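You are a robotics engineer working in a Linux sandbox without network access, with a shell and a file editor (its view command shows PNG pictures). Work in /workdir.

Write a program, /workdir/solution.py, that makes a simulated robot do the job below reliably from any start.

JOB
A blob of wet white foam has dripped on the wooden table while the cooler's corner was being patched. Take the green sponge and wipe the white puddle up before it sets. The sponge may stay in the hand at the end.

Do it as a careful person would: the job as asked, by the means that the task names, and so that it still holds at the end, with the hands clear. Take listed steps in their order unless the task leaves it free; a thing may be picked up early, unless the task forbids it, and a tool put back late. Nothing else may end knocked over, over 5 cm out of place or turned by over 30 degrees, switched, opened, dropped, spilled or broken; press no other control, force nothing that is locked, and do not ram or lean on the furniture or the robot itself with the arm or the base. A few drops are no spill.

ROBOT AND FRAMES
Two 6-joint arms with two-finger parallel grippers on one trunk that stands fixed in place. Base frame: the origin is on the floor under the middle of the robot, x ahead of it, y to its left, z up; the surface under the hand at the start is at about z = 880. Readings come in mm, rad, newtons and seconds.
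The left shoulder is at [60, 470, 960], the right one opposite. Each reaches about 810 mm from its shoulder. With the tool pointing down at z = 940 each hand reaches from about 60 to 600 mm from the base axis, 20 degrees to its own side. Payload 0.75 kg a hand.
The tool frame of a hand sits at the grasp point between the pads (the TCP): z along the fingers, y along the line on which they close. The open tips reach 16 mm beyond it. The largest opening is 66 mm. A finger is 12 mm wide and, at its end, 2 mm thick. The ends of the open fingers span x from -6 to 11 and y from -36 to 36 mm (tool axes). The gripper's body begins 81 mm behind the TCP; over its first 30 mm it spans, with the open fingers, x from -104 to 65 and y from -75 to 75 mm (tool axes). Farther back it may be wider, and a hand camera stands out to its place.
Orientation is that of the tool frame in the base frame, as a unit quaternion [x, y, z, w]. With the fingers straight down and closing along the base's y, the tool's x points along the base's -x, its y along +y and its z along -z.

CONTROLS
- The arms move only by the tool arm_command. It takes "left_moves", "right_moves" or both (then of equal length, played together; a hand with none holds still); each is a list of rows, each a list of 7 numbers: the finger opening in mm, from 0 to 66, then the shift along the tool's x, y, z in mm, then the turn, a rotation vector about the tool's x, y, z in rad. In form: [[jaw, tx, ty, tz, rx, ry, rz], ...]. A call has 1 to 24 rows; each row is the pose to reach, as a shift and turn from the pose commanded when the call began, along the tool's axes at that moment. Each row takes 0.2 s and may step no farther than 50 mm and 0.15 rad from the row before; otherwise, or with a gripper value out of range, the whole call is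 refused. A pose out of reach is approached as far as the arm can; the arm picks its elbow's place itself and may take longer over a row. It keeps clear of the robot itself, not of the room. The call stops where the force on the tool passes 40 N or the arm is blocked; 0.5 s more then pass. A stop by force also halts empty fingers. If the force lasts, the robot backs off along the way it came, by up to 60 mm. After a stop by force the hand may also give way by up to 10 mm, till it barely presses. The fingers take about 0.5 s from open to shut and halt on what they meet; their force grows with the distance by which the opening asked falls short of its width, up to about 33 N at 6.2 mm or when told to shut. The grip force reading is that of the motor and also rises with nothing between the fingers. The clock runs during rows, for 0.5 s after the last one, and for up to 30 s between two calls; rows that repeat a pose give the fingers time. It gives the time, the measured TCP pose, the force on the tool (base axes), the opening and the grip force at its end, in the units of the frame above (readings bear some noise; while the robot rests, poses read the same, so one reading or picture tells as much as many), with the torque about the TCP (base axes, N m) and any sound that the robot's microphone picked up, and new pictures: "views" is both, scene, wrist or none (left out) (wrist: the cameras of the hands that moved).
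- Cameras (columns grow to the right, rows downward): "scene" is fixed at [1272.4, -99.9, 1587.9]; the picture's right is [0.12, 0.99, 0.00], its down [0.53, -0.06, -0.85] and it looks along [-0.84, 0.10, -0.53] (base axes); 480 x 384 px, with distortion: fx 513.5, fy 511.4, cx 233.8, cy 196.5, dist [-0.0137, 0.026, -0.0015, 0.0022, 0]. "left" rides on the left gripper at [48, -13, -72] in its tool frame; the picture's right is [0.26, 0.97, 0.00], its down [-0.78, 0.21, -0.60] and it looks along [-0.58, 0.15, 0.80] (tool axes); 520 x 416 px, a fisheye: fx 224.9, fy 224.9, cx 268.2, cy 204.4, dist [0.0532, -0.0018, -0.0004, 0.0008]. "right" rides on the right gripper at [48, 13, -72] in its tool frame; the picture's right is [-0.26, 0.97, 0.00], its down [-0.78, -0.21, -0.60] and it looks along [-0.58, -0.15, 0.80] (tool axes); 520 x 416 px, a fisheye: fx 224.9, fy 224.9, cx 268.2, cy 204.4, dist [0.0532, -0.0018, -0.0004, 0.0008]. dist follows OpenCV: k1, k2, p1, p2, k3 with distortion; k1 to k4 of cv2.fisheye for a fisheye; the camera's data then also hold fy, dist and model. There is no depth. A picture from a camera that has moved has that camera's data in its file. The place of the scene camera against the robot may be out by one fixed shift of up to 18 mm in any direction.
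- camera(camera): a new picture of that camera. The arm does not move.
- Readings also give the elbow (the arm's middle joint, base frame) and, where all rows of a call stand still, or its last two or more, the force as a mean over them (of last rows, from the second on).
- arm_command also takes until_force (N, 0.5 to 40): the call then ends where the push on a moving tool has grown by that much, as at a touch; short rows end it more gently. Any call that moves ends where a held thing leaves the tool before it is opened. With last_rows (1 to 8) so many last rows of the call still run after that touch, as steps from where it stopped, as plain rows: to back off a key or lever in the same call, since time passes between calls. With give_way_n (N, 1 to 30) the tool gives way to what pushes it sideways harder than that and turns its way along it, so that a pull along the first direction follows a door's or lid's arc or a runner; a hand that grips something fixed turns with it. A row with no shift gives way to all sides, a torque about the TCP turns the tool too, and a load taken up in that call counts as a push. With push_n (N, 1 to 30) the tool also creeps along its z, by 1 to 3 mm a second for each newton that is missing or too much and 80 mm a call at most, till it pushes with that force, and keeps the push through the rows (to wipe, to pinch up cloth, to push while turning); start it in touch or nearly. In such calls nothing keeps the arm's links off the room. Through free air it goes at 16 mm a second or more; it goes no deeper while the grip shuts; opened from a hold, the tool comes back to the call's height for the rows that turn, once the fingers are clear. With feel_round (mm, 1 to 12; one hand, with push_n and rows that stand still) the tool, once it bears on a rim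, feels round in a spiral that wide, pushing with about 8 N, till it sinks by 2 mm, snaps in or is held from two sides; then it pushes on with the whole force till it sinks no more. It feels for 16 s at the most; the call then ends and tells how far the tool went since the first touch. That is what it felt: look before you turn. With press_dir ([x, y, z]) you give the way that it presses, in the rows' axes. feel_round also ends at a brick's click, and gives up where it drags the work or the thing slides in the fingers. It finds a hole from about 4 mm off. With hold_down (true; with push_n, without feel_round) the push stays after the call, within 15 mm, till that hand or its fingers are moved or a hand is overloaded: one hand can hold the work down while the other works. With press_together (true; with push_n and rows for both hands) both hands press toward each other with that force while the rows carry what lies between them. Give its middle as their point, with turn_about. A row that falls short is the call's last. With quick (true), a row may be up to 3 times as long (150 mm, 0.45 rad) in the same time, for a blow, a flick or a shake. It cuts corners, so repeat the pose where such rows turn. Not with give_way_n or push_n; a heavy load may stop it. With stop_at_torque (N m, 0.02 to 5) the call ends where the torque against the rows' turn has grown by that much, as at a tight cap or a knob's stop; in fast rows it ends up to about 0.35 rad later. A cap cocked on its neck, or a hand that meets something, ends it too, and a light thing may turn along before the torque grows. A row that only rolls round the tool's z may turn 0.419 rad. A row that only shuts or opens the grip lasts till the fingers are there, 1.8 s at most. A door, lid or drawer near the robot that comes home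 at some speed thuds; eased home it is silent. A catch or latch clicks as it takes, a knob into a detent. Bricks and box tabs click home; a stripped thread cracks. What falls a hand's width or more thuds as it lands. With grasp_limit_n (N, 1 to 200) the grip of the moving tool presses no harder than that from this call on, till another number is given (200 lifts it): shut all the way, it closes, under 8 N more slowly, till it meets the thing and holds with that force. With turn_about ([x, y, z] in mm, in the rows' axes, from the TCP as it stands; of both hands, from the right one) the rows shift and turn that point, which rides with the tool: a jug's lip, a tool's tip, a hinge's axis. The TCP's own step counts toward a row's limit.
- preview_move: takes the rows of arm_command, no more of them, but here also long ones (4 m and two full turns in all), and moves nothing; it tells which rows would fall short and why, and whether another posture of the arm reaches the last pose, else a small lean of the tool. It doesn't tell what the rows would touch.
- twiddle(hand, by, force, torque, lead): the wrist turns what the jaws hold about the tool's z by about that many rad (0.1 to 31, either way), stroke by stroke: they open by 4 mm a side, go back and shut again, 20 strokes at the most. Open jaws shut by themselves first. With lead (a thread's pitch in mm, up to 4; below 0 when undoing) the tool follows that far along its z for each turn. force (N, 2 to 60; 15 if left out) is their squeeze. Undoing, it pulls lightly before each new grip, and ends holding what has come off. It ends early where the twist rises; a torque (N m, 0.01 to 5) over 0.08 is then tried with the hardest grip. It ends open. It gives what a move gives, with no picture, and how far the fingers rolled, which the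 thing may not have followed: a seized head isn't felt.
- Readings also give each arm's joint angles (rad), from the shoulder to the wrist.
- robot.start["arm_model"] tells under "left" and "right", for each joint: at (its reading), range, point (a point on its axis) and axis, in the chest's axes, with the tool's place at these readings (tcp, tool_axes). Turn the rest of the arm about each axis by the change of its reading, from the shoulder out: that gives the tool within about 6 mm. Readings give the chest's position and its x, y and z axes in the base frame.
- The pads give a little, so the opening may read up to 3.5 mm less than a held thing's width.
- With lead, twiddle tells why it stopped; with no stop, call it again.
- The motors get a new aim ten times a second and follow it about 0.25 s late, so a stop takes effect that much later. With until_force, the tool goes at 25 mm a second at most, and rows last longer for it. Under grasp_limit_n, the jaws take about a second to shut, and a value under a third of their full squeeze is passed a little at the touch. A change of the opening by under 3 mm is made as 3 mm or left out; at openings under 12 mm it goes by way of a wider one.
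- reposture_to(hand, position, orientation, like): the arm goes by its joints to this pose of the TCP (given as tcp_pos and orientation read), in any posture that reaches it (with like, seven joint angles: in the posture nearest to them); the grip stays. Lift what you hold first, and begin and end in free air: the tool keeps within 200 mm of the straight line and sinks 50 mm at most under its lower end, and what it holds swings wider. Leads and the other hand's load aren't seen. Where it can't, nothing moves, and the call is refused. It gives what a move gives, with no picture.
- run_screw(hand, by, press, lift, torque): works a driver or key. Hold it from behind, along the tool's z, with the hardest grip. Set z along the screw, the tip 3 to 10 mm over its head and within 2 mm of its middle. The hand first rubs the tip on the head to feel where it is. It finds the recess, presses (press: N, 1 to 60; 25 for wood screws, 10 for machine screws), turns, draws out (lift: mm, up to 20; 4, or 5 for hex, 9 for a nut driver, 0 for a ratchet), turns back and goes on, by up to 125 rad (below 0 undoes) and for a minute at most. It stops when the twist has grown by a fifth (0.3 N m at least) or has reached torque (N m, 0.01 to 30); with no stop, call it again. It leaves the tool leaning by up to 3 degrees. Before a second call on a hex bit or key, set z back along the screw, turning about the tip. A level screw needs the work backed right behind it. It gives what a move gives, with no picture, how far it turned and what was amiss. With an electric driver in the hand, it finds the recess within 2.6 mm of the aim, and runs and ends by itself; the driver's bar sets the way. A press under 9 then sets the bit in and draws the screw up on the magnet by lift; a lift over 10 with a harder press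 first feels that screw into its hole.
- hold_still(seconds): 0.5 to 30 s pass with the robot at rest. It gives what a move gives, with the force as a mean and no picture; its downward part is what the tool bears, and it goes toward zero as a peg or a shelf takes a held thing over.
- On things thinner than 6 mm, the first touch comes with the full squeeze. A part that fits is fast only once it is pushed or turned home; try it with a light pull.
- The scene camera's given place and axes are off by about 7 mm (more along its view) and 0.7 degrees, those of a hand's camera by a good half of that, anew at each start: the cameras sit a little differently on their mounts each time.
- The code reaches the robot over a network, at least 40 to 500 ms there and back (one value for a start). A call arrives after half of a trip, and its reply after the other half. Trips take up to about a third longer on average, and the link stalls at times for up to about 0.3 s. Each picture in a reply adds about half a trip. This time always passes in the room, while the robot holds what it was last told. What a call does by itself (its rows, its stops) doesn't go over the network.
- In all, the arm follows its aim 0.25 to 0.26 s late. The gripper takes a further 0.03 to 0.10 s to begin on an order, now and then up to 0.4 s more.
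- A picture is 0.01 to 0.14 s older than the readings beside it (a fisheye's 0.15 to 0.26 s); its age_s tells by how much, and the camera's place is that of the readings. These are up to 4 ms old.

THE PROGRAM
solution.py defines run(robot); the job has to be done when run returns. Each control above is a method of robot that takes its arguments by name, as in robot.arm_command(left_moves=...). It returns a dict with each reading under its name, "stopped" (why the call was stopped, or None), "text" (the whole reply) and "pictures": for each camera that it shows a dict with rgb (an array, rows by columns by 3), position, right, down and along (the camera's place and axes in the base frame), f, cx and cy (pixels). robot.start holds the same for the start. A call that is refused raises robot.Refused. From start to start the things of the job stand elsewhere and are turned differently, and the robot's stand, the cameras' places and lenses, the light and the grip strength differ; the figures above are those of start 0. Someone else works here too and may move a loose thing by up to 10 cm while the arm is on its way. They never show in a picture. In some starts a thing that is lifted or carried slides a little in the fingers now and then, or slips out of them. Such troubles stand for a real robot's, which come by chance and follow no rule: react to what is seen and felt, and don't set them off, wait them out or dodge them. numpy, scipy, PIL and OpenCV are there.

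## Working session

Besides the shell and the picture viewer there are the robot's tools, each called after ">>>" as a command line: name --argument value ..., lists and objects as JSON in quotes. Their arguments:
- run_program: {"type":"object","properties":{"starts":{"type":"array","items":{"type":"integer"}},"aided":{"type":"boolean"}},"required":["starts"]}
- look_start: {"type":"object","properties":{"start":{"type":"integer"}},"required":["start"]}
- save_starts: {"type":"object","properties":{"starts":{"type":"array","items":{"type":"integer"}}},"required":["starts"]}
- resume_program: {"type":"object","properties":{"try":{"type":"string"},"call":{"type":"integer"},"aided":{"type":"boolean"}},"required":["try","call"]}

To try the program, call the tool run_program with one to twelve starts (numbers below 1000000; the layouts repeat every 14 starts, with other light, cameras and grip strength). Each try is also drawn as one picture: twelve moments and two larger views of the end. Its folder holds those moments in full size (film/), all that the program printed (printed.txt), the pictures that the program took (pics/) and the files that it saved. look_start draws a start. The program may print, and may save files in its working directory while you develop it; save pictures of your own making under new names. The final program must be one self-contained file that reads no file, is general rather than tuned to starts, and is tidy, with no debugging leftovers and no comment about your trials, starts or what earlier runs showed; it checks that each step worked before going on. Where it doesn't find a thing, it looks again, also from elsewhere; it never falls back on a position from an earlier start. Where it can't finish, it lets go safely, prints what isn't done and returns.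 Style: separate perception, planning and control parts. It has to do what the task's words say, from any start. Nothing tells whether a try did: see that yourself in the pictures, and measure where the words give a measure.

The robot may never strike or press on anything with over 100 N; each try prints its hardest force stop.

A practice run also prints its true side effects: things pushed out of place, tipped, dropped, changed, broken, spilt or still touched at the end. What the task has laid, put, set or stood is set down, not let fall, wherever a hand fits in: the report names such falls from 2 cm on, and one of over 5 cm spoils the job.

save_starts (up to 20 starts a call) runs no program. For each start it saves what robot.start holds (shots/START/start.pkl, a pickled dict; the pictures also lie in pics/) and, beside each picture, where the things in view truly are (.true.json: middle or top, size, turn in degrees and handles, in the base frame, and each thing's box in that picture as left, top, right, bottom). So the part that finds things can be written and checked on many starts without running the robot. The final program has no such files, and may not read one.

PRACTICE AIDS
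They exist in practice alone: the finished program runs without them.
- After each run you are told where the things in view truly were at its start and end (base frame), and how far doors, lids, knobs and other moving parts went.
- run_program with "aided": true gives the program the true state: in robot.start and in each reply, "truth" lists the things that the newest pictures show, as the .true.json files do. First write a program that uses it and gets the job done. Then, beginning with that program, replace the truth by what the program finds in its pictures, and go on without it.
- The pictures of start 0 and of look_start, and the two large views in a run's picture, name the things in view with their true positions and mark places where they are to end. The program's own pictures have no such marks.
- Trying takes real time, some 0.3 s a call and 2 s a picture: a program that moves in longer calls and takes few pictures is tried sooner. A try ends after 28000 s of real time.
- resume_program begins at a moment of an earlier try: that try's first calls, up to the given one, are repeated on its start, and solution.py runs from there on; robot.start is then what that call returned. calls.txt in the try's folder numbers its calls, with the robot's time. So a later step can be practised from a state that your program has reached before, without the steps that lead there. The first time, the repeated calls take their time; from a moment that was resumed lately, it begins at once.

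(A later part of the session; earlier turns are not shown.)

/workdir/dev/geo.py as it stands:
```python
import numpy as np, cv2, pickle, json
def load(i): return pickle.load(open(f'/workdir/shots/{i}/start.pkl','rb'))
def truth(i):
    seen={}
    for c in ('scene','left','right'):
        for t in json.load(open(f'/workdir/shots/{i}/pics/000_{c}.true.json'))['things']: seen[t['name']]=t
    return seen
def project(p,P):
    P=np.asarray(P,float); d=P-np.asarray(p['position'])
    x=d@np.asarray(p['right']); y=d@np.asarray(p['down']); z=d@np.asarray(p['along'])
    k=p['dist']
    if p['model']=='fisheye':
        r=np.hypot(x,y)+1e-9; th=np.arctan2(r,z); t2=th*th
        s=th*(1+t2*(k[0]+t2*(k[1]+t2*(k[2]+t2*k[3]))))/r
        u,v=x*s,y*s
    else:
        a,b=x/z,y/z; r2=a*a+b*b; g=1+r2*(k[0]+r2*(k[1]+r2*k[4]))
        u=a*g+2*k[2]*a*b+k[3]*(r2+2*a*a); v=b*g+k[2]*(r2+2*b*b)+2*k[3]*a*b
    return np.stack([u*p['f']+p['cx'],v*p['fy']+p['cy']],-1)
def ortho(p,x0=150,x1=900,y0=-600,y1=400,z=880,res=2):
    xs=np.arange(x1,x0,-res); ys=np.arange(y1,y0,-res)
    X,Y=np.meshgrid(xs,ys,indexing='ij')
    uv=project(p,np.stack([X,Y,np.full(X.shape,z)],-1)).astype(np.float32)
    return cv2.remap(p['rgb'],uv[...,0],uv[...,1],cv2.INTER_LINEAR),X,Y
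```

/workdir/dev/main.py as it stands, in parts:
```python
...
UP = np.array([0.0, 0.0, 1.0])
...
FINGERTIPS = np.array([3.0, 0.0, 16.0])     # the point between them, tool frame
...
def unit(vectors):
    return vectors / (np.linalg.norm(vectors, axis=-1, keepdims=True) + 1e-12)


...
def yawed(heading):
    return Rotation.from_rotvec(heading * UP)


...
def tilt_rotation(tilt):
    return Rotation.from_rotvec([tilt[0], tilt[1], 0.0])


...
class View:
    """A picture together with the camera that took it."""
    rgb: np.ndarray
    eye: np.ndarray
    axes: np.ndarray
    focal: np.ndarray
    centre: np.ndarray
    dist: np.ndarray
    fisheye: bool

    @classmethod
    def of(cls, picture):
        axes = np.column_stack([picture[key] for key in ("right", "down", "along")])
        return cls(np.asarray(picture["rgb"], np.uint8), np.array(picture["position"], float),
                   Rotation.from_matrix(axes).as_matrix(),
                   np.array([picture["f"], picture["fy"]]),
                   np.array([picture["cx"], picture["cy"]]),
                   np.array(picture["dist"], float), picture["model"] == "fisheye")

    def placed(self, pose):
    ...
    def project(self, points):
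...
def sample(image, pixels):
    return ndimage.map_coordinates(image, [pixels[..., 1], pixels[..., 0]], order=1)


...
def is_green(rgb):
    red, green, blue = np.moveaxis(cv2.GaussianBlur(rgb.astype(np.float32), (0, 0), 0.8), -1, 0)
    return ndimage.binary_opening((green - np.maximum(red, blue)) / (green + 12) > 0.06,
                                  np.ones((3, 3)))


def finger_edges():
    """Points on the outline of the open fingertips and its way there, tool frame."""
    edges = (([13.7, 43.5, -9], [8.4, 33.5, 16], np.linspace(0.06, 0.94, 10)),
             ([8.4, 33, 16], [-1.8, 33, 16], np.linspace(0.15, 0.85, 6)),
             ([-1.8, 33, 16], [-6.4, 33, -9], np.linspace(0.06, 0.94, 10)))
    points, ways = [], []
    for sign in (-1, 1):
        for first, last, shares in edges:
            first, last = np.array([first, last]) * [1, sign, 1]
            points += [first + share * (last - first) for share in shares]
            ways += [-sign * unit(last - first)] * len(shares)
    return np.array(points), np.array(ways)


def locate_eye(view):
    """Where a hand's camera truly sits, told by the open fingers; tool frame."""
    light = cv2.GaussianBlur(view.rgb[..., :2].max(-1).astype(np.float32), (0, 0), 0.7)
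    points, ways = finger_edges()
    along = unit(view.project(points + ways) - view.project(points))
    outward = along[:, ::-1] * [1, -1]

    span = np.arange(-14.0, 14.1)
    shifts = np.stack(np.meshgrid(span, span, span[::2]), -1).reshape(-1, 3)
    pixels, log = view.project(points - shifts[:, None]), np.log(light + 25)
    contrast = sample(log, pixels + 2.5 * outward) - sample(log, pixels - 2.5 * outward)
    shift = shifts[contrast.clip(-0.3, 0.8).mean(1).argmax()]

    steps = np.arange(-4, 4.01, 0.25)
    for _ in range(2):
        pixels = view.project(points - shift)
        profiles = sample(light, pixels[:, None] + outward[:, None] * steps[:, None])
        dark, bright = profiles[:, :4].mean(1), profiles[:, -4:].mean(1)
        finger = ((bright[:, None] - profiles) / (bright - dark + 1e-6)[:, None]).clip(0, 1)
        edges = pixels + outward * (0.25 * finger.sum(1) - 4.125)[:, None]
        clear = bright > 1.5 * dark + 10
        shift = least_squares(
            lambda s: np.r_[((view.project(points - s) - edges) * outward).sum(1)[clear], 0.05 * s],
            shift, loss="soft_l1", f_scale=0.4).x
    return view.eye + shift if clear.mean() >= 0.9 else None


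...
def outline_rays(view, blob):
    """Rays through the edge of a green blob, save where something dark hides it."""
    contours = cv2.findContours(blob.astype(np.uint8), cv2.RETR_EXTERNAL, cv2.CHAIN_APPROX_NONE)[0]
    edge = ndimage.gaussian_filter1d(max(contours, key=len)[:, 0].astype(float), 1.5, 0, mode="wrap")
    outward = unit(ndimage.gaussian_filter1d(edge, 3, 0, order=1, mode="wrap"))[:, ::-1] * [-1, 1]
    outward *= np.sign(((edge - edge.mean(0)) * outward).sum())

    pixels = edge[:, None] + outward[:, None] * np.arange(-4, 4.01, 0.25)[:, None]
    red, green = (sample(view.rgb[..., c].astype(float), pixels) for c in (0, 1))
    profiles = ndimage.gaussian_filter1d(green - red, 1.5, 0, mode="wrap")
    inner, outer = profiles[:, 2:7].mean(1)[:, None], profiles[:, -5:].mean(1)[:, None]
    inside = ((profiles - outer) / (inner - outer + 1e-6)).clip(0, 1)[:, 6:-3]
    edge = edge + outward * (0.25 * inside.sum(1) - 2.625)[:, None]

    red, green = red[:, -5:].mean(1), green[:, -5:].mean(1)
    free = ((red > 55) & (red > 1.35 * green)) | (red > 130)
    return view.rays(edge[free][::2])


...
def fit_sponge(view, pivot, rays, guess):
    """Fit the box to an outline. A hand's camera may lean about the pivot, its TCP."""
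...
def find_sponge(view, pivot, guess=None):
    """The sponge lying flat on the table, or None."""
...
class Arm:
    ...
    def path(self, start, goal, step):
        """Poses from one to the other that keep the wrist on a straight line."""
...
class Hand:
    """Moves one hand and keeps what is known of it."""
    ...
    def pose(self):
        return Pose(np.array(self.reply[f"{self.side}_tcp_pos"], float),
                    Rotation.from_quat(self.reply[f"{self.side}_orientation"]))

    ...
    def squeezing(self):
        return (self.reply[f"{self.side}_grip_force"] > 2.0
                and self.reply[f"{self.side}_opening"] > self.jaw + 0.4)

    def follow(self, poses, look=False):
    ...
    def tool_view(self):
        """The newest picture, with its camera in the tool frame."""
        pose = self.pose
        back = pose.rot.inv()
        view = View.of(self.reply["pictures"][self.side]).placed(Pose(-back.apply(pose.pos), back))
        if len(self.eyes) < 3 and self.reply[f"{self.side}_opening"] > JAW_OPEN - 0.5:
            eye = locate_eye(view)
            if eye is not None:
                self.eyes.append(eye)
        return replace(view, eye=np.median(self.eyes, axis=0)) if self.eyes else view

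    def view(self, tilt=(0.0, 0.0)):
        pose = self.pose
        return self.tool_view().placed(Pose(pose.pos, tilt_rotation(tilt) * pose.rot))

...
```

```bash
cd /workdir; sed -n 1,75p runs/010_start1/trace.txt | grep -v offset | cut -c1-200 | sed 's/array//g' | sed -n 14,60p; echo; grep -n -B3 -A6 "recover" runs/010_start5/trace.txt | cut -c1-260| sed 's/array//g' | head -30; echo; grep -B8 -A6 -m1 "recover" runs/010_start7/trace.txt | cut -c1-200| sed 's/array//g'; grep -A14 -m1 approach runs/010_start7/trace.txt | cut -c1-200| sed 's/array//g'
```

```text
9 19.3 r straddle/steer aim [ 373.4 -153.8  927.5] err [0.7 1.1 7.2] rot [ 0.7 -0.6  0. ] F [2.  2.9 7.1] jaw 66.0 0.0  T [381.0, -150.0, 896.0] 912.0
     sponge (([ 382.4, -149.5,  896. ]), '20.6', ([ 0.2, -0.1]), '0.38') eyes 3
10 20.8 r straddle/steer aim [ 373.5 -153.8  913.6] err [1.3 1.6 6.7] rot [ 0.6 -0.6  0.2] F [3.7 2.7 7.5] jaw 66.0 0.1  T [381.0, -150.0, 896.0] 912.0
     sponge (([ 382.5, -149.8,  896.5]), '20.6', ([ 0.2, -0.1]), '0.43') eyes 3
11 22.2 r straddle/steer aim [ 373.  -154.5  899.6] err [0.7 1.3 7.3] rot [ 0.7 -0.6  0. ] F [2.2 1.9 6.9] jaw 66.0 0.1  T [381.0, -150.0, 896.0] 912.0
     sponge (([ 382.3, -149.7,  896.6]), '20.6', ([ 0.3, -0. ]), '0.52') eyes 3
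12 24.1 r pick_up/set_jaw aim [ 373.  -154.5  899.6] err [0.7 1.5 7.1] rot [ 0.7 -0.4 -0.1] F [-4.6 -4.8 -2.8] jaw 34.2 9.9 STOP stopped in row 2 (right hand): the held thing left the tool; the comman
13 25.4 r pick_up/set_jaw aim [ 373.  -154.5  899.6] err [2.  1.6 7.5] rot [ 0.6 -0.9 -0.1] F [2.9 2.9 7.3] jaw 34.2 9.1  T [382.0, -151.0, 897.0] 913.0
14 26.9 r recover/rise aim [ 373.  -154.5  962. ] err [ -1.3  -2.7 -12.8] rot [-1.2  0.6 -0.1] F [-1.3 -1.3 -9.2] jaw 33.8 8.2  T [379.0, -155.0, 936.0] 955.0
15 28.6 r recover/set_jaw aim [ 373.  -154.5  962. ] err [ -1.8  -1.2 -10. ] rot [-1.1  1.   0.3] F [-1.7 -1.  -9.3] jaw 65.8 0.1  T [376.0, -156.0, 896.0] 912.0
16 29.9 r pick_up/approach aim [ 332.9 -188.2  989. ] err [ 2.   1.1 -3.7] rot [-0.5  0.4  0.4] F [ 9.9 12.   0.4] jaw 65.8 0.1  T [376.0, -156.0, 896.0] 912.0
     sponge (([ 377.9, -157.1,  896.6]), '20.0', ([ 0.6, -0.4]), '0.16') eyes 3
17 31.5 r straddle/steer aim [ 367.8 -161.2  979.1] err [-3.1 -4.4  2. ] rot [-0.  -0.2  0.4] F [-11.1 -10.9  -2.6] jaw 65.8 0.0  T [376.0, -156.0, 896.0] 912.0
     sponge (([ 379.4, -154.2,  896.1]), '19.9', ([ 0.6, -0.4]), '0.19') eyes 3
18 33.1 r straddle/steer aim [ 374.3 -153.   957. ] err [-2.  -3.6  2.6] rot [ 0.1 -0.   0.4] F [ -8.5 -10.   -0.7] jaw 65.8 0.0  T [376.0, -156.0, 896.0] 912.0
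     sponge (([ 378.1, -155. ,  896.4]), '19.9', ([ 0.6, -0.2]), '0.23') eyes 3
19 34.6 r straddle/steer aim [ 371.9 -154.6  943.6] err [1.1 0.2 7.7] rot [ 0.9 -0.7  0.4] F [2.8 1.8 7.1] jaw 65.8 0.0  T [376.0, -156.0, 896.0] 912.0
     sponge (([ 377.4, -154.9,  895.9]), '20.0', ([ 0.6, -0.2]), '0.21') eyes 3
20 36.1 r straddle/steer aim [ 367.9 -158.5  927. ] err [1.7 0.5 7.8] rot [ 0.8 -0.6  0.4] F [3.3 1.4 7.2] jaw 65.8 0.0  T [376.0, -156.0, 896.0] 912.0
     sponge (([ 377. , -155.4,  896. ]), '20.1', ([ 0.4, -0.1]), '0.31') eyes 3
21 37.5 r straddle/steer aim [ 367.  -159.2  913. ] err [2.3 1.  8.3] rot [ 0.9 -0.7  0.4] F [2.  2.1 7.1] jaw 65.8 0.1  T [376.0, -156.0, 896.0] 912.0
     sponge (([ 377.3, -155.3,  896.4]), '20.1', ([ 0.3, -0.1]), '0.40') eyes 3
22 38.9 r straddle/steer aim [ 366.7 -159.7  897.9] err [2.  0.7 8.4] rot [ 0.8 -0.6  0.4] F [1.8 2.6 7.5] jaw 66.0 0.0  T [376.0, -156.0, 896.0] 912.0
     sponge (([ 377.5, -155.3,  896.9]), '20.2', ([ 0.2, -0.2]), '0.52') eyes 3
23 40.7 r pick_up/set_jaw aim [ 366.7 -159.7  897.9] err [2.1 1.2 8.2] rot [ 1.  -0.6  0.4] F [-3.3 -4.4 -1.2] jaw 34.0 9.7 STOP stopped in row 2 (right hand): the held thing left the tool; the comman
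24 42.0 r pick_up/set_jaw aim [ 366.7 -159.7  897.9] err [2.5 1.5 8.6] rot [ 0.9 -1.   0. ] F [ 0.4 -1.3  6.3] jaw 34.0 9.3  T [377.0, -156.0, 897.0] 913.0
25 43.6 r recover/rise aim [ 366.7 -159.7  962. ] err [ -1.3  -2.5 -12.6] rot [-1.2  0.7 -0.4] F [ 0.4 -1.3 -9.3] jaw 33.7 9.2  T [373.0, -160.0, 936.0] 956.0
26 45.1 r recover/set_jaw aim [ 366.7 -159.7  962. ] err [-1.6 -0.7 -9.4] rot [-1.   0.9  0.1] F [ 1.5  1.4 -6.3] jaw 65.6 0.0  T [369.0, -160.0, 896.0] 912.0
27 46.4 r pick_up/approach aim [ 327.4 -193.3  989. ] err [ 2.3  2.1 -2.8] rot [-0.4  0.1  0.2] F [11.5 12.  -0.7] jaw 65.6 0.2  T [369.0, -160.0, 896.0] 912.0
     sponge (([ 370.8, -161.4,  896.4]), '19.6', ([ 0.6, -0.2]), '0.15') eyes 3
28 47.9 r straddle/steer aim [ 360.3 -166.5  978.1] err [-2.7 -2.1  1.4] rot [-0.2 -0.1 -0.1] F [-10.2  -9.8  -2.3] jaw 65.6 0.1  T [369.0, -160.0, 896.0] 912.0
     sponge (([ 372.1, -158.6,  895.8]), '19.6', ([ 0.6, -0.2]), '0.19') eyes 3
29 49.3 r straddle/steer aim [ 366.6 -159.6  957.2] err [-1.5 -0.6  4.4] rot [ 0.2 -0.2  0.1] F [-4.1 -4.1  3.3] jaw 65.6 0.1  T [369.0, -160.0, 896.0] 912.0
     sponge (([ 371.1, -159.4,  895.8]), '19.6', ([ 0.6, -0.3]), '0.21') eyes 3
30 50.8 r straddle/steer aim [ 364.3 -161.9  941.3] err [0.5 1.4 7.2] rot [ 0.6 -0.6 -0.1] F [1.5 2.  7.5] jaw 65.6 0.1  T [369.0, -160.0, 896.0] 912.0
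     sponge (([ 370.5, -159.6,  896.1]), '19.6', ([ 0.5, -0.2]), '0.21') eyes 3
31 52.2 r straddle/steer aim [ 361.6 -164.2  927.7] err [0.5 0.9 7. ] rot [ 0.6 -0.6  0.2] F [2.5 2.7 6.9] jaw 65.6 0.1  T [369.0, -160.0, 896.0] 912.0
     sponge (([ 370.2, -159.8,  896.4]), '19.8', ([0.4, 0. ]), '0.29') eyes 3
32 53.6 r straddle/steer aim [ 361.4 -164.   914.2] err [1.5 1.6 7.1] rot [ 0.6 -0.6  0.1] F [2.2 2.1 8.7] jaw 65.8 0.1  T [369.0, -160.0, 897.0] 913.0
     sponge (([ 370. , -159.2,  896.7]), '19.2', ([ 1.6, -0.3]), '0.56') eyes 3
33 55.1 r straddle/steer aim [ 360.2 -164.3  899.4] err [2.  1.4 6.9] rot [ 0.5 -0.6  0. ] F [2.6 1.9 6.5] jaw 65.8 0.6  T [369.0, -160.0, 896.0] 912.0
     sponge (([ 370.1, -159.7,  896.5]), '20.0', ([0.3, 0.1]), '0.43') eyes 3
34 57.0 r pick_up/set_jaw aim [ 360.2 -164.3  899.4] err [1.9 1.8 6.7] rot [ 0.7 -0.7 -0. ] F [-1.7 -3.  -1.7] jaw 34.7 8.9 STOP stopped in row 2 (right hand): the held thing left the tool; the comman
35 58.3 r pick_up/set_jaw aim [ 360.2 -164.3  899.4] err [2.  1.8 6.7] rot [ 0.7 -0.7 -0. ] F [-0.9 -1.4  5. ] jaw 34.7 8.8  T [369.0, -160.0, 896.0] 913.0

56-     offset [ -5.7  -0.1 -21.8] twist 0.7
57-29 56.8 l pick_up/set_jaw aim [396.1 -23.4 905.6] err [-1.1 -2.   2.4] rot [-0.2  0.  -0.2] F [ 6.5 -8.   3.4] jaw 34.3 9.4 STOP stopped in row 2 (left hand): the held thing left the tool; the commanded pose is now the measured one T [398.0, -30.0, 897.0] 9
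58-30 58.1 l pick_up/set_jaw aim [396.1 -23.4 905.6] err [-0.5 -2.1  2.3] rot [-0.4 -0.1 -0. ] F [  9.2 -11.1   4.6] jaw 34.3 10.0  T [399.0, -30.0, 897.0] 913.0
59:31 59.6 l recover/rise aim [396.1 -23.4 962. ] err [ -2.3   1.8 -19.3] rot [1.3 1.1 0.3] F [-2.3  0.7 -8.6] jaw 34.0 9.0  T [397.0, -26.0, 929.0] 947.0
60:32 61.1 l recover/set_jaw aim [396.1 -23.4 962. ] err [ -1.8   1.5 -17.5] rot [1.3 1.1 0.1] F [ 1.1 -3.  -7.1] jaw 65.9 0.0  T [396.0, -24.0, 896.0] 912.0
61-33 62.5 l pick_up/approach aim [370.7  20.5 989. ] err [ 0.1 -2.5 -9.5] rot [ 0.7  0.4 -0. ] F [ 10.1 -13.   -1.5] jaw 65.9 0.0  T [396.0, -24.0, 896.0] 912.0
62-     sponge (([393.9, -30.9, 899.8]), '93.7', ([0.5, 1.7]), '0.14') eyes 3
63-34 64.0 l straddle/steer aim [393.6 -17.4 987.5] err [0.4 4.  5.1] rot [-0.3 -0.2  0.3] F [-14.5  17.5  -5.7] jaw 65.9 0.2  T [396.0, -24.0, 896.0] 912.0
64-     sponge (([395. , -31.9, 899.8]), '-86.2', ([0.8, 1.9]), '0.16') eyes 3
65-     offset [-13.    0.3  62.7] twist -0.2
66-35 65.5 l straddle/steer aim [393.8 -24.3 956.8] err [2.  1.3 9.8] rot [-0.6 -0.4  0.4] F [ 3.9 -2.9  6.3] jaw 65.9 0.1  T [396.0, -24.0, 896.0] 912.0

7 14.4 l straddle/steer aim [302.9  -7.9 938.6] err [1.3 0.1 5.6] rot [ 0.1 -0.9 -0.1] F [ 2.4 -4.7  6.1] jaw 66.1 0.1  T [300.0, -11.0, 896.0] 912.0
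     sponge (([298.3, -16.6, 895.6]), '231.0', ([0. , 0.9]), '0.21') eyes 3
     offset [-5.4 -0.8 18.4] twist 0.1
8 15.4 l straddle/steer aim [303.9  -8.  928.2] err [ 1.1 -0.5  6.6] rot [-0.  -1.  -0.2] F [ 1.5 -3.8  6.3] jaw 66.1 0.0  T [300.0, -11.0, 896.0] 912.0
     sponge (([298.4, -16.7, 896.1]), '231.0', ([0.1, 0.8]), '0.25') eyes 3
     offset [-5.4  0.1  8.4] twist 0.3
9 16.6 l straddle/steer aim [304.2  -7.4 913.8] err [ 1.  -1.5  6.7] rot [-0.1 -0.8 -0.2] F [ 1.5 -3.1  8. ] jaw 66.1 0.0  T [299.0, -11.0, 897.0] 914.0
     sponge None eyes 3
10 18.3 l recover/rise aim [304.2  -7.4 989. ] err [  0.3   0.5 -21. ] rot [ 1.8  0.7 -0.1] F [-1.2  0.  -8.2] jaw 66.1 0.0  T [299.0, -11.0, 896.0] 912.0
11 19.4 l pick_up/approach aim [291.2  39.3 989. ] err [  0.6  -0.1 -11.4] rot [ 1.6  0.4 -0.1] F [ 13.8 -16.4   2.4] jaw 66.1 0.0  T [299.0, -11.0, 896.0] 912.0
     sponge (([297.8, -15.1, 895.2]), '50.1', ([-0.3,  1.3]), '0.18') eyes 3
12 20.7 l straddle/steer aim [304.8  -6.6 984.7] err [1.4 2.4 2.5] rot [ 0.  -0.5 -0. ] F [-13.3  16.2  -5.9] jaw 66.1 0.1  T [299.0, -11.0, 896.0] 912.0
     sponge (([297.8, -17.8, 896.3]), '230.1', ([-0.4,  1. ]), '0.16') eyes 3
     offset [-10.2  -1.8  60.8] twist -0.1
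13 22.1 l straddle/steer aim [303.5 -11.  955.9] err [2.8 0.6 5.8] rot [-0.3 -0.7  0.1] F [ 3.2 -2.4  6.5] jaw 66.1 0.2  T [299.0, -11.0, 896.0] 912.0
4 10.4 l pick_up/approach aim [279.   53.7 989. ] err [  1.7   3.  -15.7] rot [1.7 0.9 0.4] F [-0.9  0.7 -8.8] jaw 66.1 0.0  T [300.0, -11.0, 896.0] 912.0
     sponge (([299. , -15.4, 895.8]), '51.1', ([-0.3,  1.4]), '0.16') eyes 3
5 11.8 l straddle/steer aim [305.3 -10.1 989.6] err [1.3 2.4 1.2] rot [-0.1 -0.2  0.1] F [-12.7  17.7  -5.2] jaw 66.1 0.0  T [300.0, -11.0, 896.0] 912.0
     sponge (([298.5, -18.1, 896.4]), '231.2', ([-0.3,  1.1]), '0.14') eyes 3
     offset [-7.6  0.4 64.3] twist 0.3
6 13.2 l straddle/steer aim [303.9 -11.1 957.2] err [2.1 0.2 5.1] rot [-0.1 -0.7  0. ] F [ 3.6 -3.   6.1] jaw 66.1 0.0  T [300.0, -11.0, 896.0] 912.0
     sponge (([298. , -16.6, 894.5]), '231.1', ([-0.3,  0.8]), '0.17') eyes 3
     offset [-4.2  2.8 37.6] twist 0.1
7 14.4 l straddle/steer aim [302.9  -7.9 938.6] err [1.3 0.1 5.6] rot [ 0.1 -0.9 -0.1] F [ 2.4 -4.7  6.1] jaw 66.1 0.1  T [300.0, -11.0, 896.0] 912.0
     sponge (([298.3, -16.6, 895.6]), '231.0', ([0. , 0.9]), '0.21') eyes 3
     offset [-5.4 -0.8 18.4] twist 0.1
8 15.4 l straddle/steer aim [303.9  -8.  928.2] err [ 1.1 -0.5  6.6] rot [-0.  -1.  -0.2] F [ 1.5 -3.8  6.3] jaw 66.1 0.0  T [300.0, -11.0, 896.0] 912.0
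     sponge (([298.4, -16.7, 896.1]), '231.0', ([0.1, 0.8]), '0.25') eyes 3
     offset [-5.4  0.1  8.4] twist 0.3
9 16.6 l straddle/steer aim [304.2  -7.4 913.8] err [ 1.  -1.5  6.7] rot [-0.1 -0.8 -0.2] F [ 1.5 -3.1  8. ] jaw 66.1 0.0  T [299.0, -11.0, 897.0] 914.0
```

View /workdir/runs/010_start1/film.png

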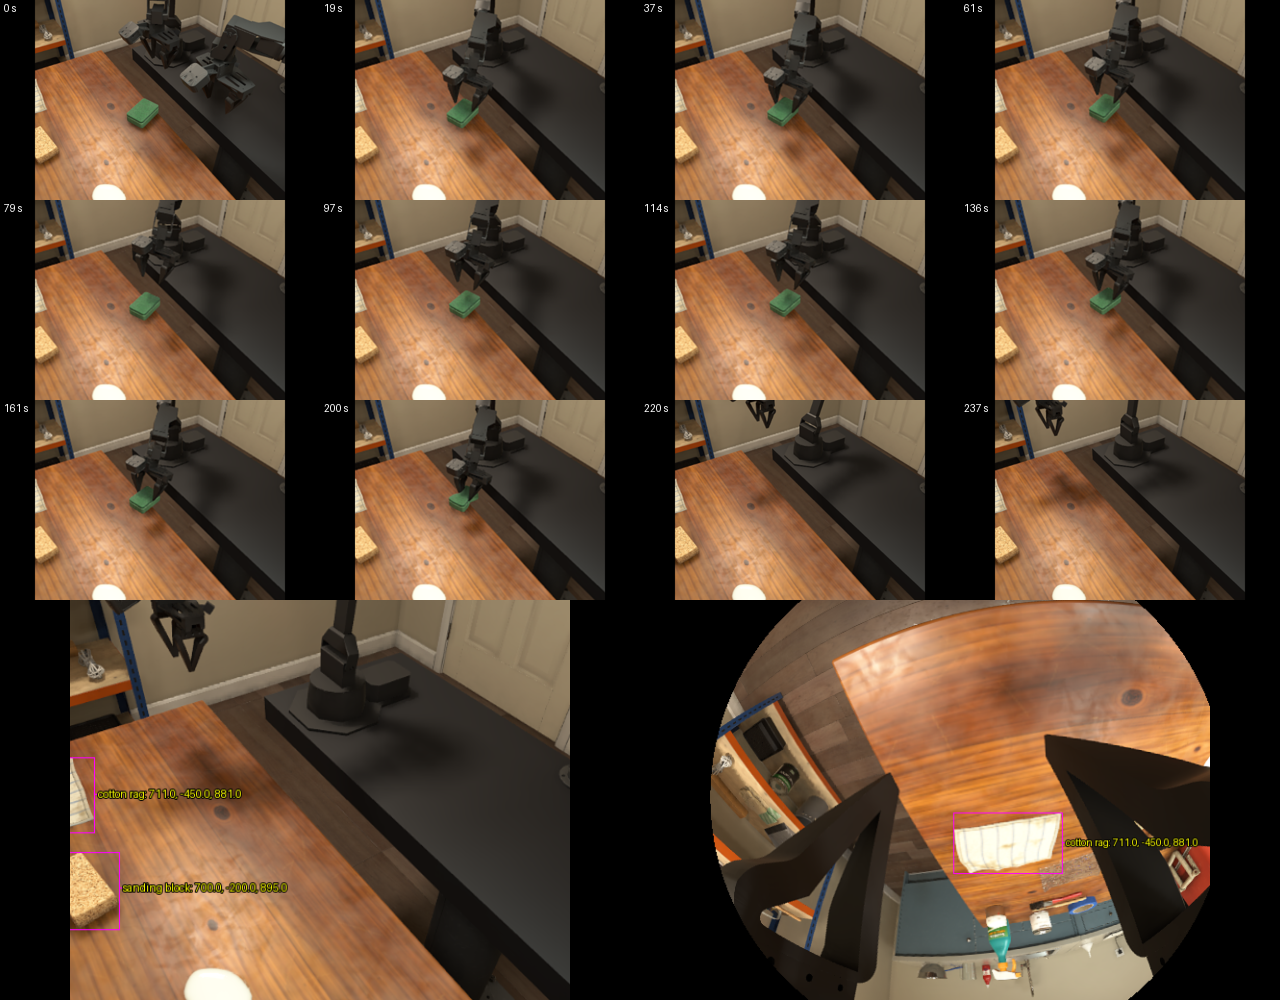

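```bash
cd /workdir; ls runs/010_start7/pics/*.png | head -14 | xargs -n1 basename | tr '\n' ' '; grep -n -B3 "sponge None" runs/010_start1/trace.txt | cut -c1-190 | sed 's/array//g' | head -24; python3 - <<'EOF'
import pickle,cv2,numpy as np
L=pickle.load(open('/workdir/runs/010_start7/log.pkl','rb'))
M=pickle.load(open('/workdir/runs/010_start1/log.pkl','rb'))
import re
T=open('/workdir/runs/010_start1/trace.txt').read().split('\n')
bad=[int(T[i-1].split()[0]) for i,l in enumerate(T) if 'sponge None' in l]
print(bad)
ims=[L[k-1]['pictures']['left']['rgb'] for k in (8,9)]+[L[15]['pictures']['left']['rgb']]+[M[k-1]['pictures']['right']['rgb'] for k in (bad[0]-1,bad[0],bad[2])]
cv2.imwrite('/workdir/pics/m.png',np.vstack([np.hstack(ims[:3]),np.hstack(ims[3:])])[...,::-1])
EOF
```

```text
000_left.png 000_right.png 000_scene.png 002_left.png 003_left.png 005_left.png 006_left.png 008_left.png 009_left.png 010_left.png 011_left.png 014_left.png 015_left.png 016_left.png 192-     sponge (([ 344.2, -196.2,  896.3]), '13.3', ([-0. ,  0.2]), '0.16') eyes 3
193-     offset [-3.9 -0.1  8.3] twist 0.2
194-89 137.8 r straddle/steer aim [ 334.  -199.4  915.1] err [1.9 0.8 6.5] rot [ 0.6 -0.5 -0.1] F [1.  1.9 9.1] jaw 66.0 0.1  T [343.0, -196.0, 896.0] 913.0
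195:     sponge None eyes 3
--
212-     sponge (([ 344.4, -198.6,  896.4]), '13.6', ([0.1, 0.1]), '0.21') eyes 3
213-     offset [-6.6  0.6 -6.3] twist 0.3
214-97 150.2 r straddle/steer aim [ 334.6 -202.7  899.7] err [1.7 2.3 5.9] rot [ 0.8 -0.6 -0. ] F [1.4 3.6 7.6] jaw 66.0 0.1  T [343.0, -198.0, 896.0] 912.0
215:     sponge None eyes 3
--
229-     sponge (([ 343.4, -201.9,  896.3]), '17.2', ([0.3, 0. ]), '0.17') eyes 3
230-     offset [-5.2 -0.2  8. ] twist -0.1
231-104 160.7 r straddle/steer aim [ 333.9 -206.1  915.1] err [1.2 0.9 6.9] rot [ 0.6 -0.5  0.1] F [1.9 1.8 7.4] jaw 66.0 0.0  T [342.0, -202.0, 896.0] 912.0
232:     sponge None eyes 3
--
246-     sponge (([ 342.9, -205.2,  895.6]), '16.7', ([0.2, 0. ]), '0.16') eyes 3
247-     offset [-5.5 -0.2  8.4] twist -0.5
248-111 171.2 r straddle/steer aim [ 333.2 -209.6  914.9] err [1.6 1.5 6.8] rot [ 0.8 -0.6 -0.1] F [2.  1.7 7.5] jaw 66.0 0.1  T [342.0, -205.0, 896.0] 913.0
249:     sponge None eyes 3
--
297-131 201.5 r recover/rise aim [ 333.  -213.4  962. ] err [ -1.1  -1.7 -10.7] rot [-1.1  1.   0.1] F [ -1.3  -0.4 -10.6] jaw 34.3 8.1  T [339.0, -212.0, 938.0] 958.0
298-132 203.0 r recover/set_jaw aim [ 333.  -213.4  962. ] err [-1.  -1.1 -9.4] rot [-0.8  1.   0.2] F [ 2.5  3.2 -6. ] jaw 66.0 0.1  T [483.0, -115.0, 16.0] 32.0
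299-133 204.3 r pick_up/approach aim [ 291.1 -246.   989. ] err [ 2.9  4.  -2.4] rot [-0.1  0.3 -0.2] F [ 8.2 10.6  1. ] jaw 66.0 0.1  T [483.0, -115.0, 16.0] 32.0
300:     sponge None eyes 3
[89, 97, 104, 111, 133]
```

View /workdir/pics/m.png

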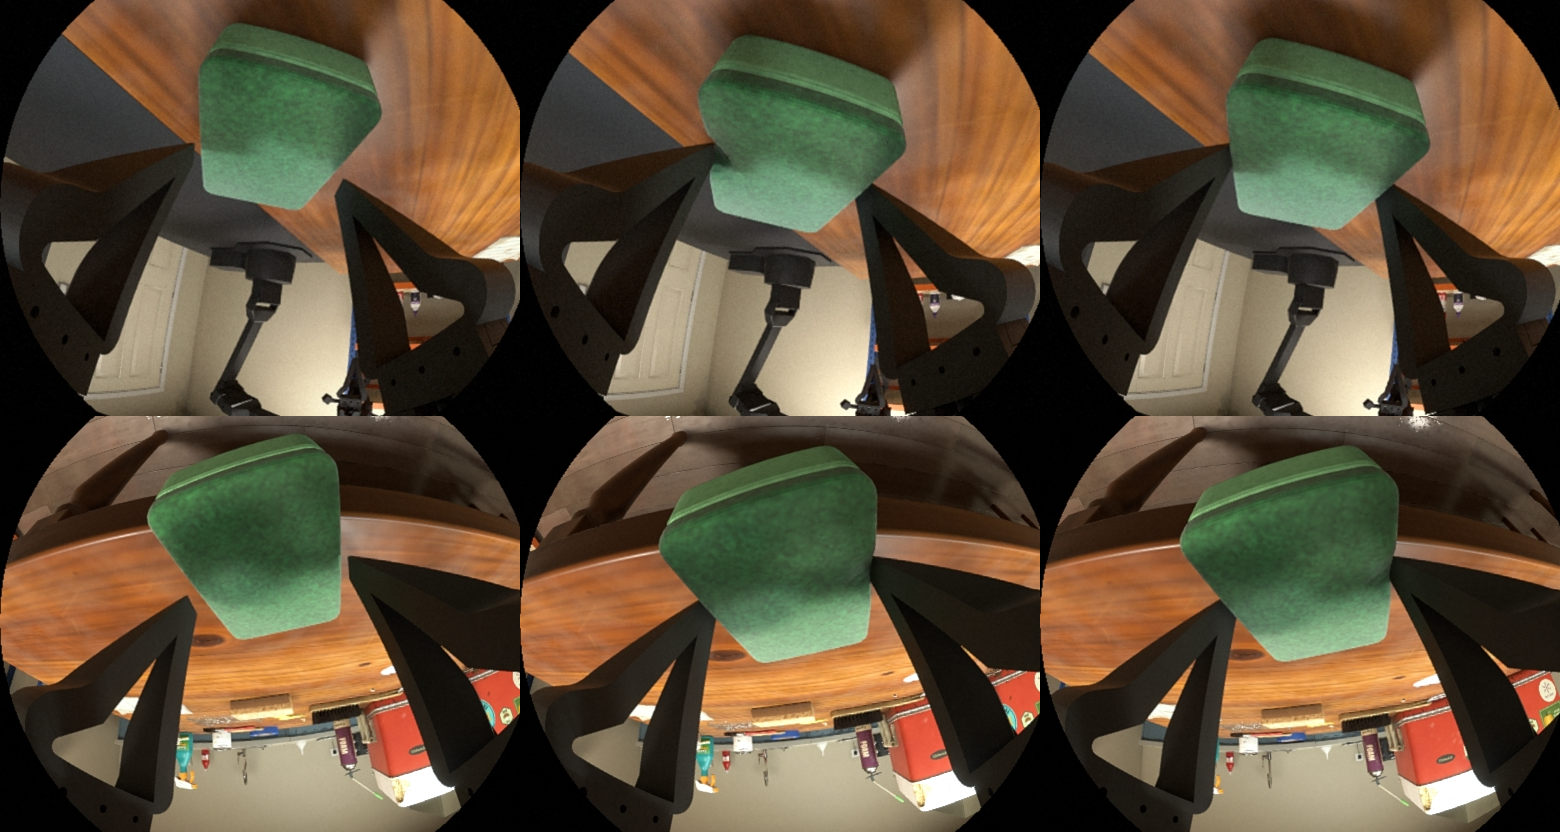

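```bash
cd /workdir/dev && python3 - <<'EOF'
s=open('main.py').read()
s=s.replace('''        return (self.reply[f"{self.side}_grip_force"] > 2.0
                and self.reply[f"{self.side}_opening"] > self.jaw + 0.4)
''','''        return self.reply[f"{self.side}_grip_force"] > 2.0
''')
s=s.replace('''    fisheye: bool

    @classmethod''','''    fisheye: bool
    hidden: np.ndarray  # the pixels that show the hand itself

    @classmethod''')
s=s.replace('''        return cls(np.asarray(picture["rgb"], np.uint8), np.array(picture["position"], float),
                   Rotation.from_matrix(axes).as_matrix(),
                   np.array([picture["f"], picture["fy"]]),
                   np.array([picture["cx"], picture["cy"]]),
                   np.array(picture["dist"], float), picture["model"] == "fisheye")
''','''        rgb = np.asarray(picture["rgb"], np.uint8)
        return cls(rgb, np.array(picture["position"], float), Rotation.from_matrix(axes).as_matrix(),
                   np.array([picture["f"], picture["fy"]]), np.array([picture["cx"], picture["cy"]]),
                   np.array(picture["dist"], float), picture["model"] == "fisheye",
                   np.zeros(rgb.shape[:2]))
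''')
old=s[s.index("def finger_edges():"):s.index("def locate_eye(view):")]
new='''# The outline of an open finger's end as the hand's camera sees it, tool frame.
FINGER = np.array([[13.7, 43.5, -9], [8.4, 33.5, 16], [8.4, 33, 16], [-1.8, 33, 16], [-6.4, 33, -9]])


def finger_edges():
    """Points on the outline of both fingers' ends, and the way it runs there."""
    points, ways = [], []
    for sign in (-1, 1):
        corners = FINGER * [1, sign, 1]
        for index, shares in ((0, np.linspace(0.06, 0.94, 10)), (2, np.linspace(0.15, 0.85, 6)),
                              (3, np.linspace(0.06, 0.94, 10))):
            edge = corners[index + 1] - corners[index]
            points += [corners[index] + share * edge for share in shares]
            ways += [-sign * unit(edge)] * len(shares)
    return np.array(points), np.array(ways)


def finger_mask(view):
    """The pixels of the open fingers, in a view given in the tool frame."""
    back = np.linspace(0, 3.6, 12)[:, None]
    outline = np.r_[FINGER[1] + back[::-1] * (FINGER[0] - FINGER[1]),
                    FINGER[3] + back * (FINGER[4] - FINGER[3])]
    polygons = [view.project(outline * [1, sign, 1]).round().astype(np.int32) for sign in (-1, 1)]
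    return cv2.dilate(cv2.fillPoly(np.zeros(view.rgb.shape[:2]), polygons, 1.0), np.ones((7, 7)))


'''
s=s.replace(old,new)
s=s.replace('''    red, green = red[:, -5:].mean(1), green[:, -5:].mean(1)
    free = ((red > 55) & (red > 1.35 * green)) | (red > 130)
''','''    free = (red[:, -5:].mean(1) > 18) & (sample(view.hidden, pixels).max(1) == 0)
''').replace("save where something dark hides it","save where a finger or the picture's rim cuts it")
s=s.replace('''        return replace(view, eye=np.median(self.eyes, axis=0)) if self.eyes else view
''','''        if self.eyes:
            view.eye = np.median(self.eyes, axis=0)
        return replace(view, hidden=finger_mask(view))
''')
open('main.py','w').write(s)
EOF
cat > t5.py <<'EOF'
import sys,time,glob,pickle; sys.path.insert(0,'/workdir/dev')
from main import *
np.set_printoptions(precision=1,suppress=True,linewidth=150)
class Rb: pass
from geo import load
ims=[]
for run,side,ks in (('010_start7','left',range(4,17)),('010_start1','right',list(range(84,90))+list(range(92,98))+list(range(100,105)))):
    L=pickle.load(open(f'/workdir/runs/{run}/log.pkl','rb'))
    rb=Rb(); rb.start=load(int(run.split('start')[1])); h=Hand(rb,side); g=None
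    for k in ks:
        r=L[k-1]
        if side not in r.get('pictures',{}): continue
        h.reply=r; h.eyes=list(r['eyes'])*3
        if 'approach' in r['tag']: g=None
        v=h.view(); x=find_sponge(v,h.pose.pos,g)
        lab,_=ndimage.label(is_green(v.rgb)); blob=lab==np.bincount(lab.ravel())[1:].argmax()+1
        rays=outline_rays(v,blob); y=x or fit_sponge(v,h.pose.pos,rays,g); g=x or g
        true=tilt_rotation(y.tilt)*h.pose.rot; tips=yawed(-y.yaw).apply(h.pose.pos+true.apply(FINGERTIPS)-y.centre-14.8*UP)
        print(k,r['tag'][-8:],x is not None,y.centre,np.degrees(y.tilt),'%.2f'%y.misfit,tips,len(rays))
        if k in (4,9,16,84,89,97):
            im=v.rgb.copy(); im[v.hidden>0]=im[v.hidden>0]//2+np.array([0,0,100],np.uint8)
            for u in v.project(v.eye+100*rays).astype(int): cv2.circle(im,tuple(u.tolist()),1,(255,255,0),-1)
            ims.append(im)
cv2.imwrite('/workdir/pics/m.png',np.vstack([np.hstack(ims[:3]),np.hstack(ims[3:6])])[...,::-1])
EOF
python3 t5.py
```

```text
4 approach True [299.2 -15.3 895.8] [-0.3  1.3] 0.21 [38.9 60.6 47.4] 144
5 le/steer True [299.2 -18.6 896.5] [-0.6  0.6] 0.26 [ 7.6  0.3 64.2] 174
6 le/steer True [298.5 -16.8 894.6] [-0.5  0.3] 0.25 [ 4.1 -2.4 37.5] 226
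7 le/steer True [298.6 -16.7 895.7] [-0.2  0.5] 0.25 [ 5.3  1.  18.2] 259
8 le/steer True [298.6 -16.7 896.3] [-0.1  0.4] 0.28 [ 5.2 -0.   8.3] 269
9 le/steer True [297.2 -14.9 896.9] [2.1 2.4] 0.99 [ 4.6 -1.8 -6.7] 251
11 approach True [298.2 -15.3 895.4] [-0.4  1. ] 0.25 [32.3 40.3 52.1] 162
12 le/steer True [298.8 -18.4 896.5] [-0.8  0.4] 0.24 [10.1  2.7 60.6] 187
13 le/steer True [298.3 -16.9 895.9] [-0.4  0.4] 0.26 [ 4.8 -2.2 35.7] 231
14 le/steer True [297.9 -16.9 896.1] [-0.3  0.4] 0.25 [ 5.8 -0.3 18.9] 258
15 le/steer True [297.5 -16.5 896.1] [-0.1  0.4] 0.31 [ 5.7 -0.4  7.9] 256
16 le/steer True [297.7 -16.1 896.3] [-0.1  0.4] 0.37 [ 5.7  0.4 -6. ] 252
84 approach True [ 345.4 -197.4  897.2] [ 0.6 -0.4] 0.27 [44.  13.7 58. ] 190
85 le/steer True [ 347.4 -195.2  896.5] [ 0.4 -0.4] 0.21 [17.   6.8 51.4] 222
86 le/steer True [ 345.9 -195.2  896.6] [ 0.3 -0.3] 0.25 [ 5.6 -0.5 32.2] 256
87 le/steer True [ 345.1 -195.6  896.4] [ 0.4 -0.4] 0.28 [ 2.  -2.4 23.6] 271
88 le/steer True [ 345.  -195.9  896.3] [ 0.2 -0.1] 0.37 [4.6 0.3 8.3] 290
89 le/steer True [ 344.4 -195.5  896.9] [1.  0.4] 0.52 [ 6.   0.7 -6.1] 274
92 le/steer True [ 346.8 -197.3  896.6] [ 0.4 -0.5] 0.20 [14.1  7.8 51. ] 225
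93 le/steer True [ 345.3 -198.1  896.5] [ 0.4 -0.4] 0.23 [ 4.1 -0.1 33.2] 256
94 le/steer True [ 344.8 -198.5  896.1] [ 0.5 -0.3] 0.30 [ 3.3 -3.  22.4] 270
95 le/steer True [ 344.9 -198.3  896.5] [ 0.3 -0.1] 0.43 [ 6.4 -0.6  8.6] 285
96 le/steer True [ 344.5 -198.5  896.5] [0.2 0. ] 0.52 [ 6.7 -0.5 -6.4] 271
97 le/steer True [ 344.7 -198.2  896.2] [0.2 0.1] 0.62 [  5.8  -0.1 -21.4] 285
100 le/steer True [ 345.4 -201.4  896.3] [ 0.6 -0.6] 0.19 [14.3  5.7 50.1] 226
101 le/steer True [ 344.3 -201.6  896.1] [ 0.5 -0.4] 0.20 [ 3.8 -0.7 34.2] 255
102 le/steer True [ 343.7 -201.5  895.6] [ 0.5 -0.4] 0.23 [ 3.2 -1.1 23.5] 270
103 le/steer True [ 343.5 -201.8  896.4] [ 0.3 -0.1] 0.37 [5.4 0.2 8. ] 289
104 le/steer True [ 343.  -201.6  896.7] [0.7 0.1] 0.50 [ 5.7  0.9 -5.5] 274
```

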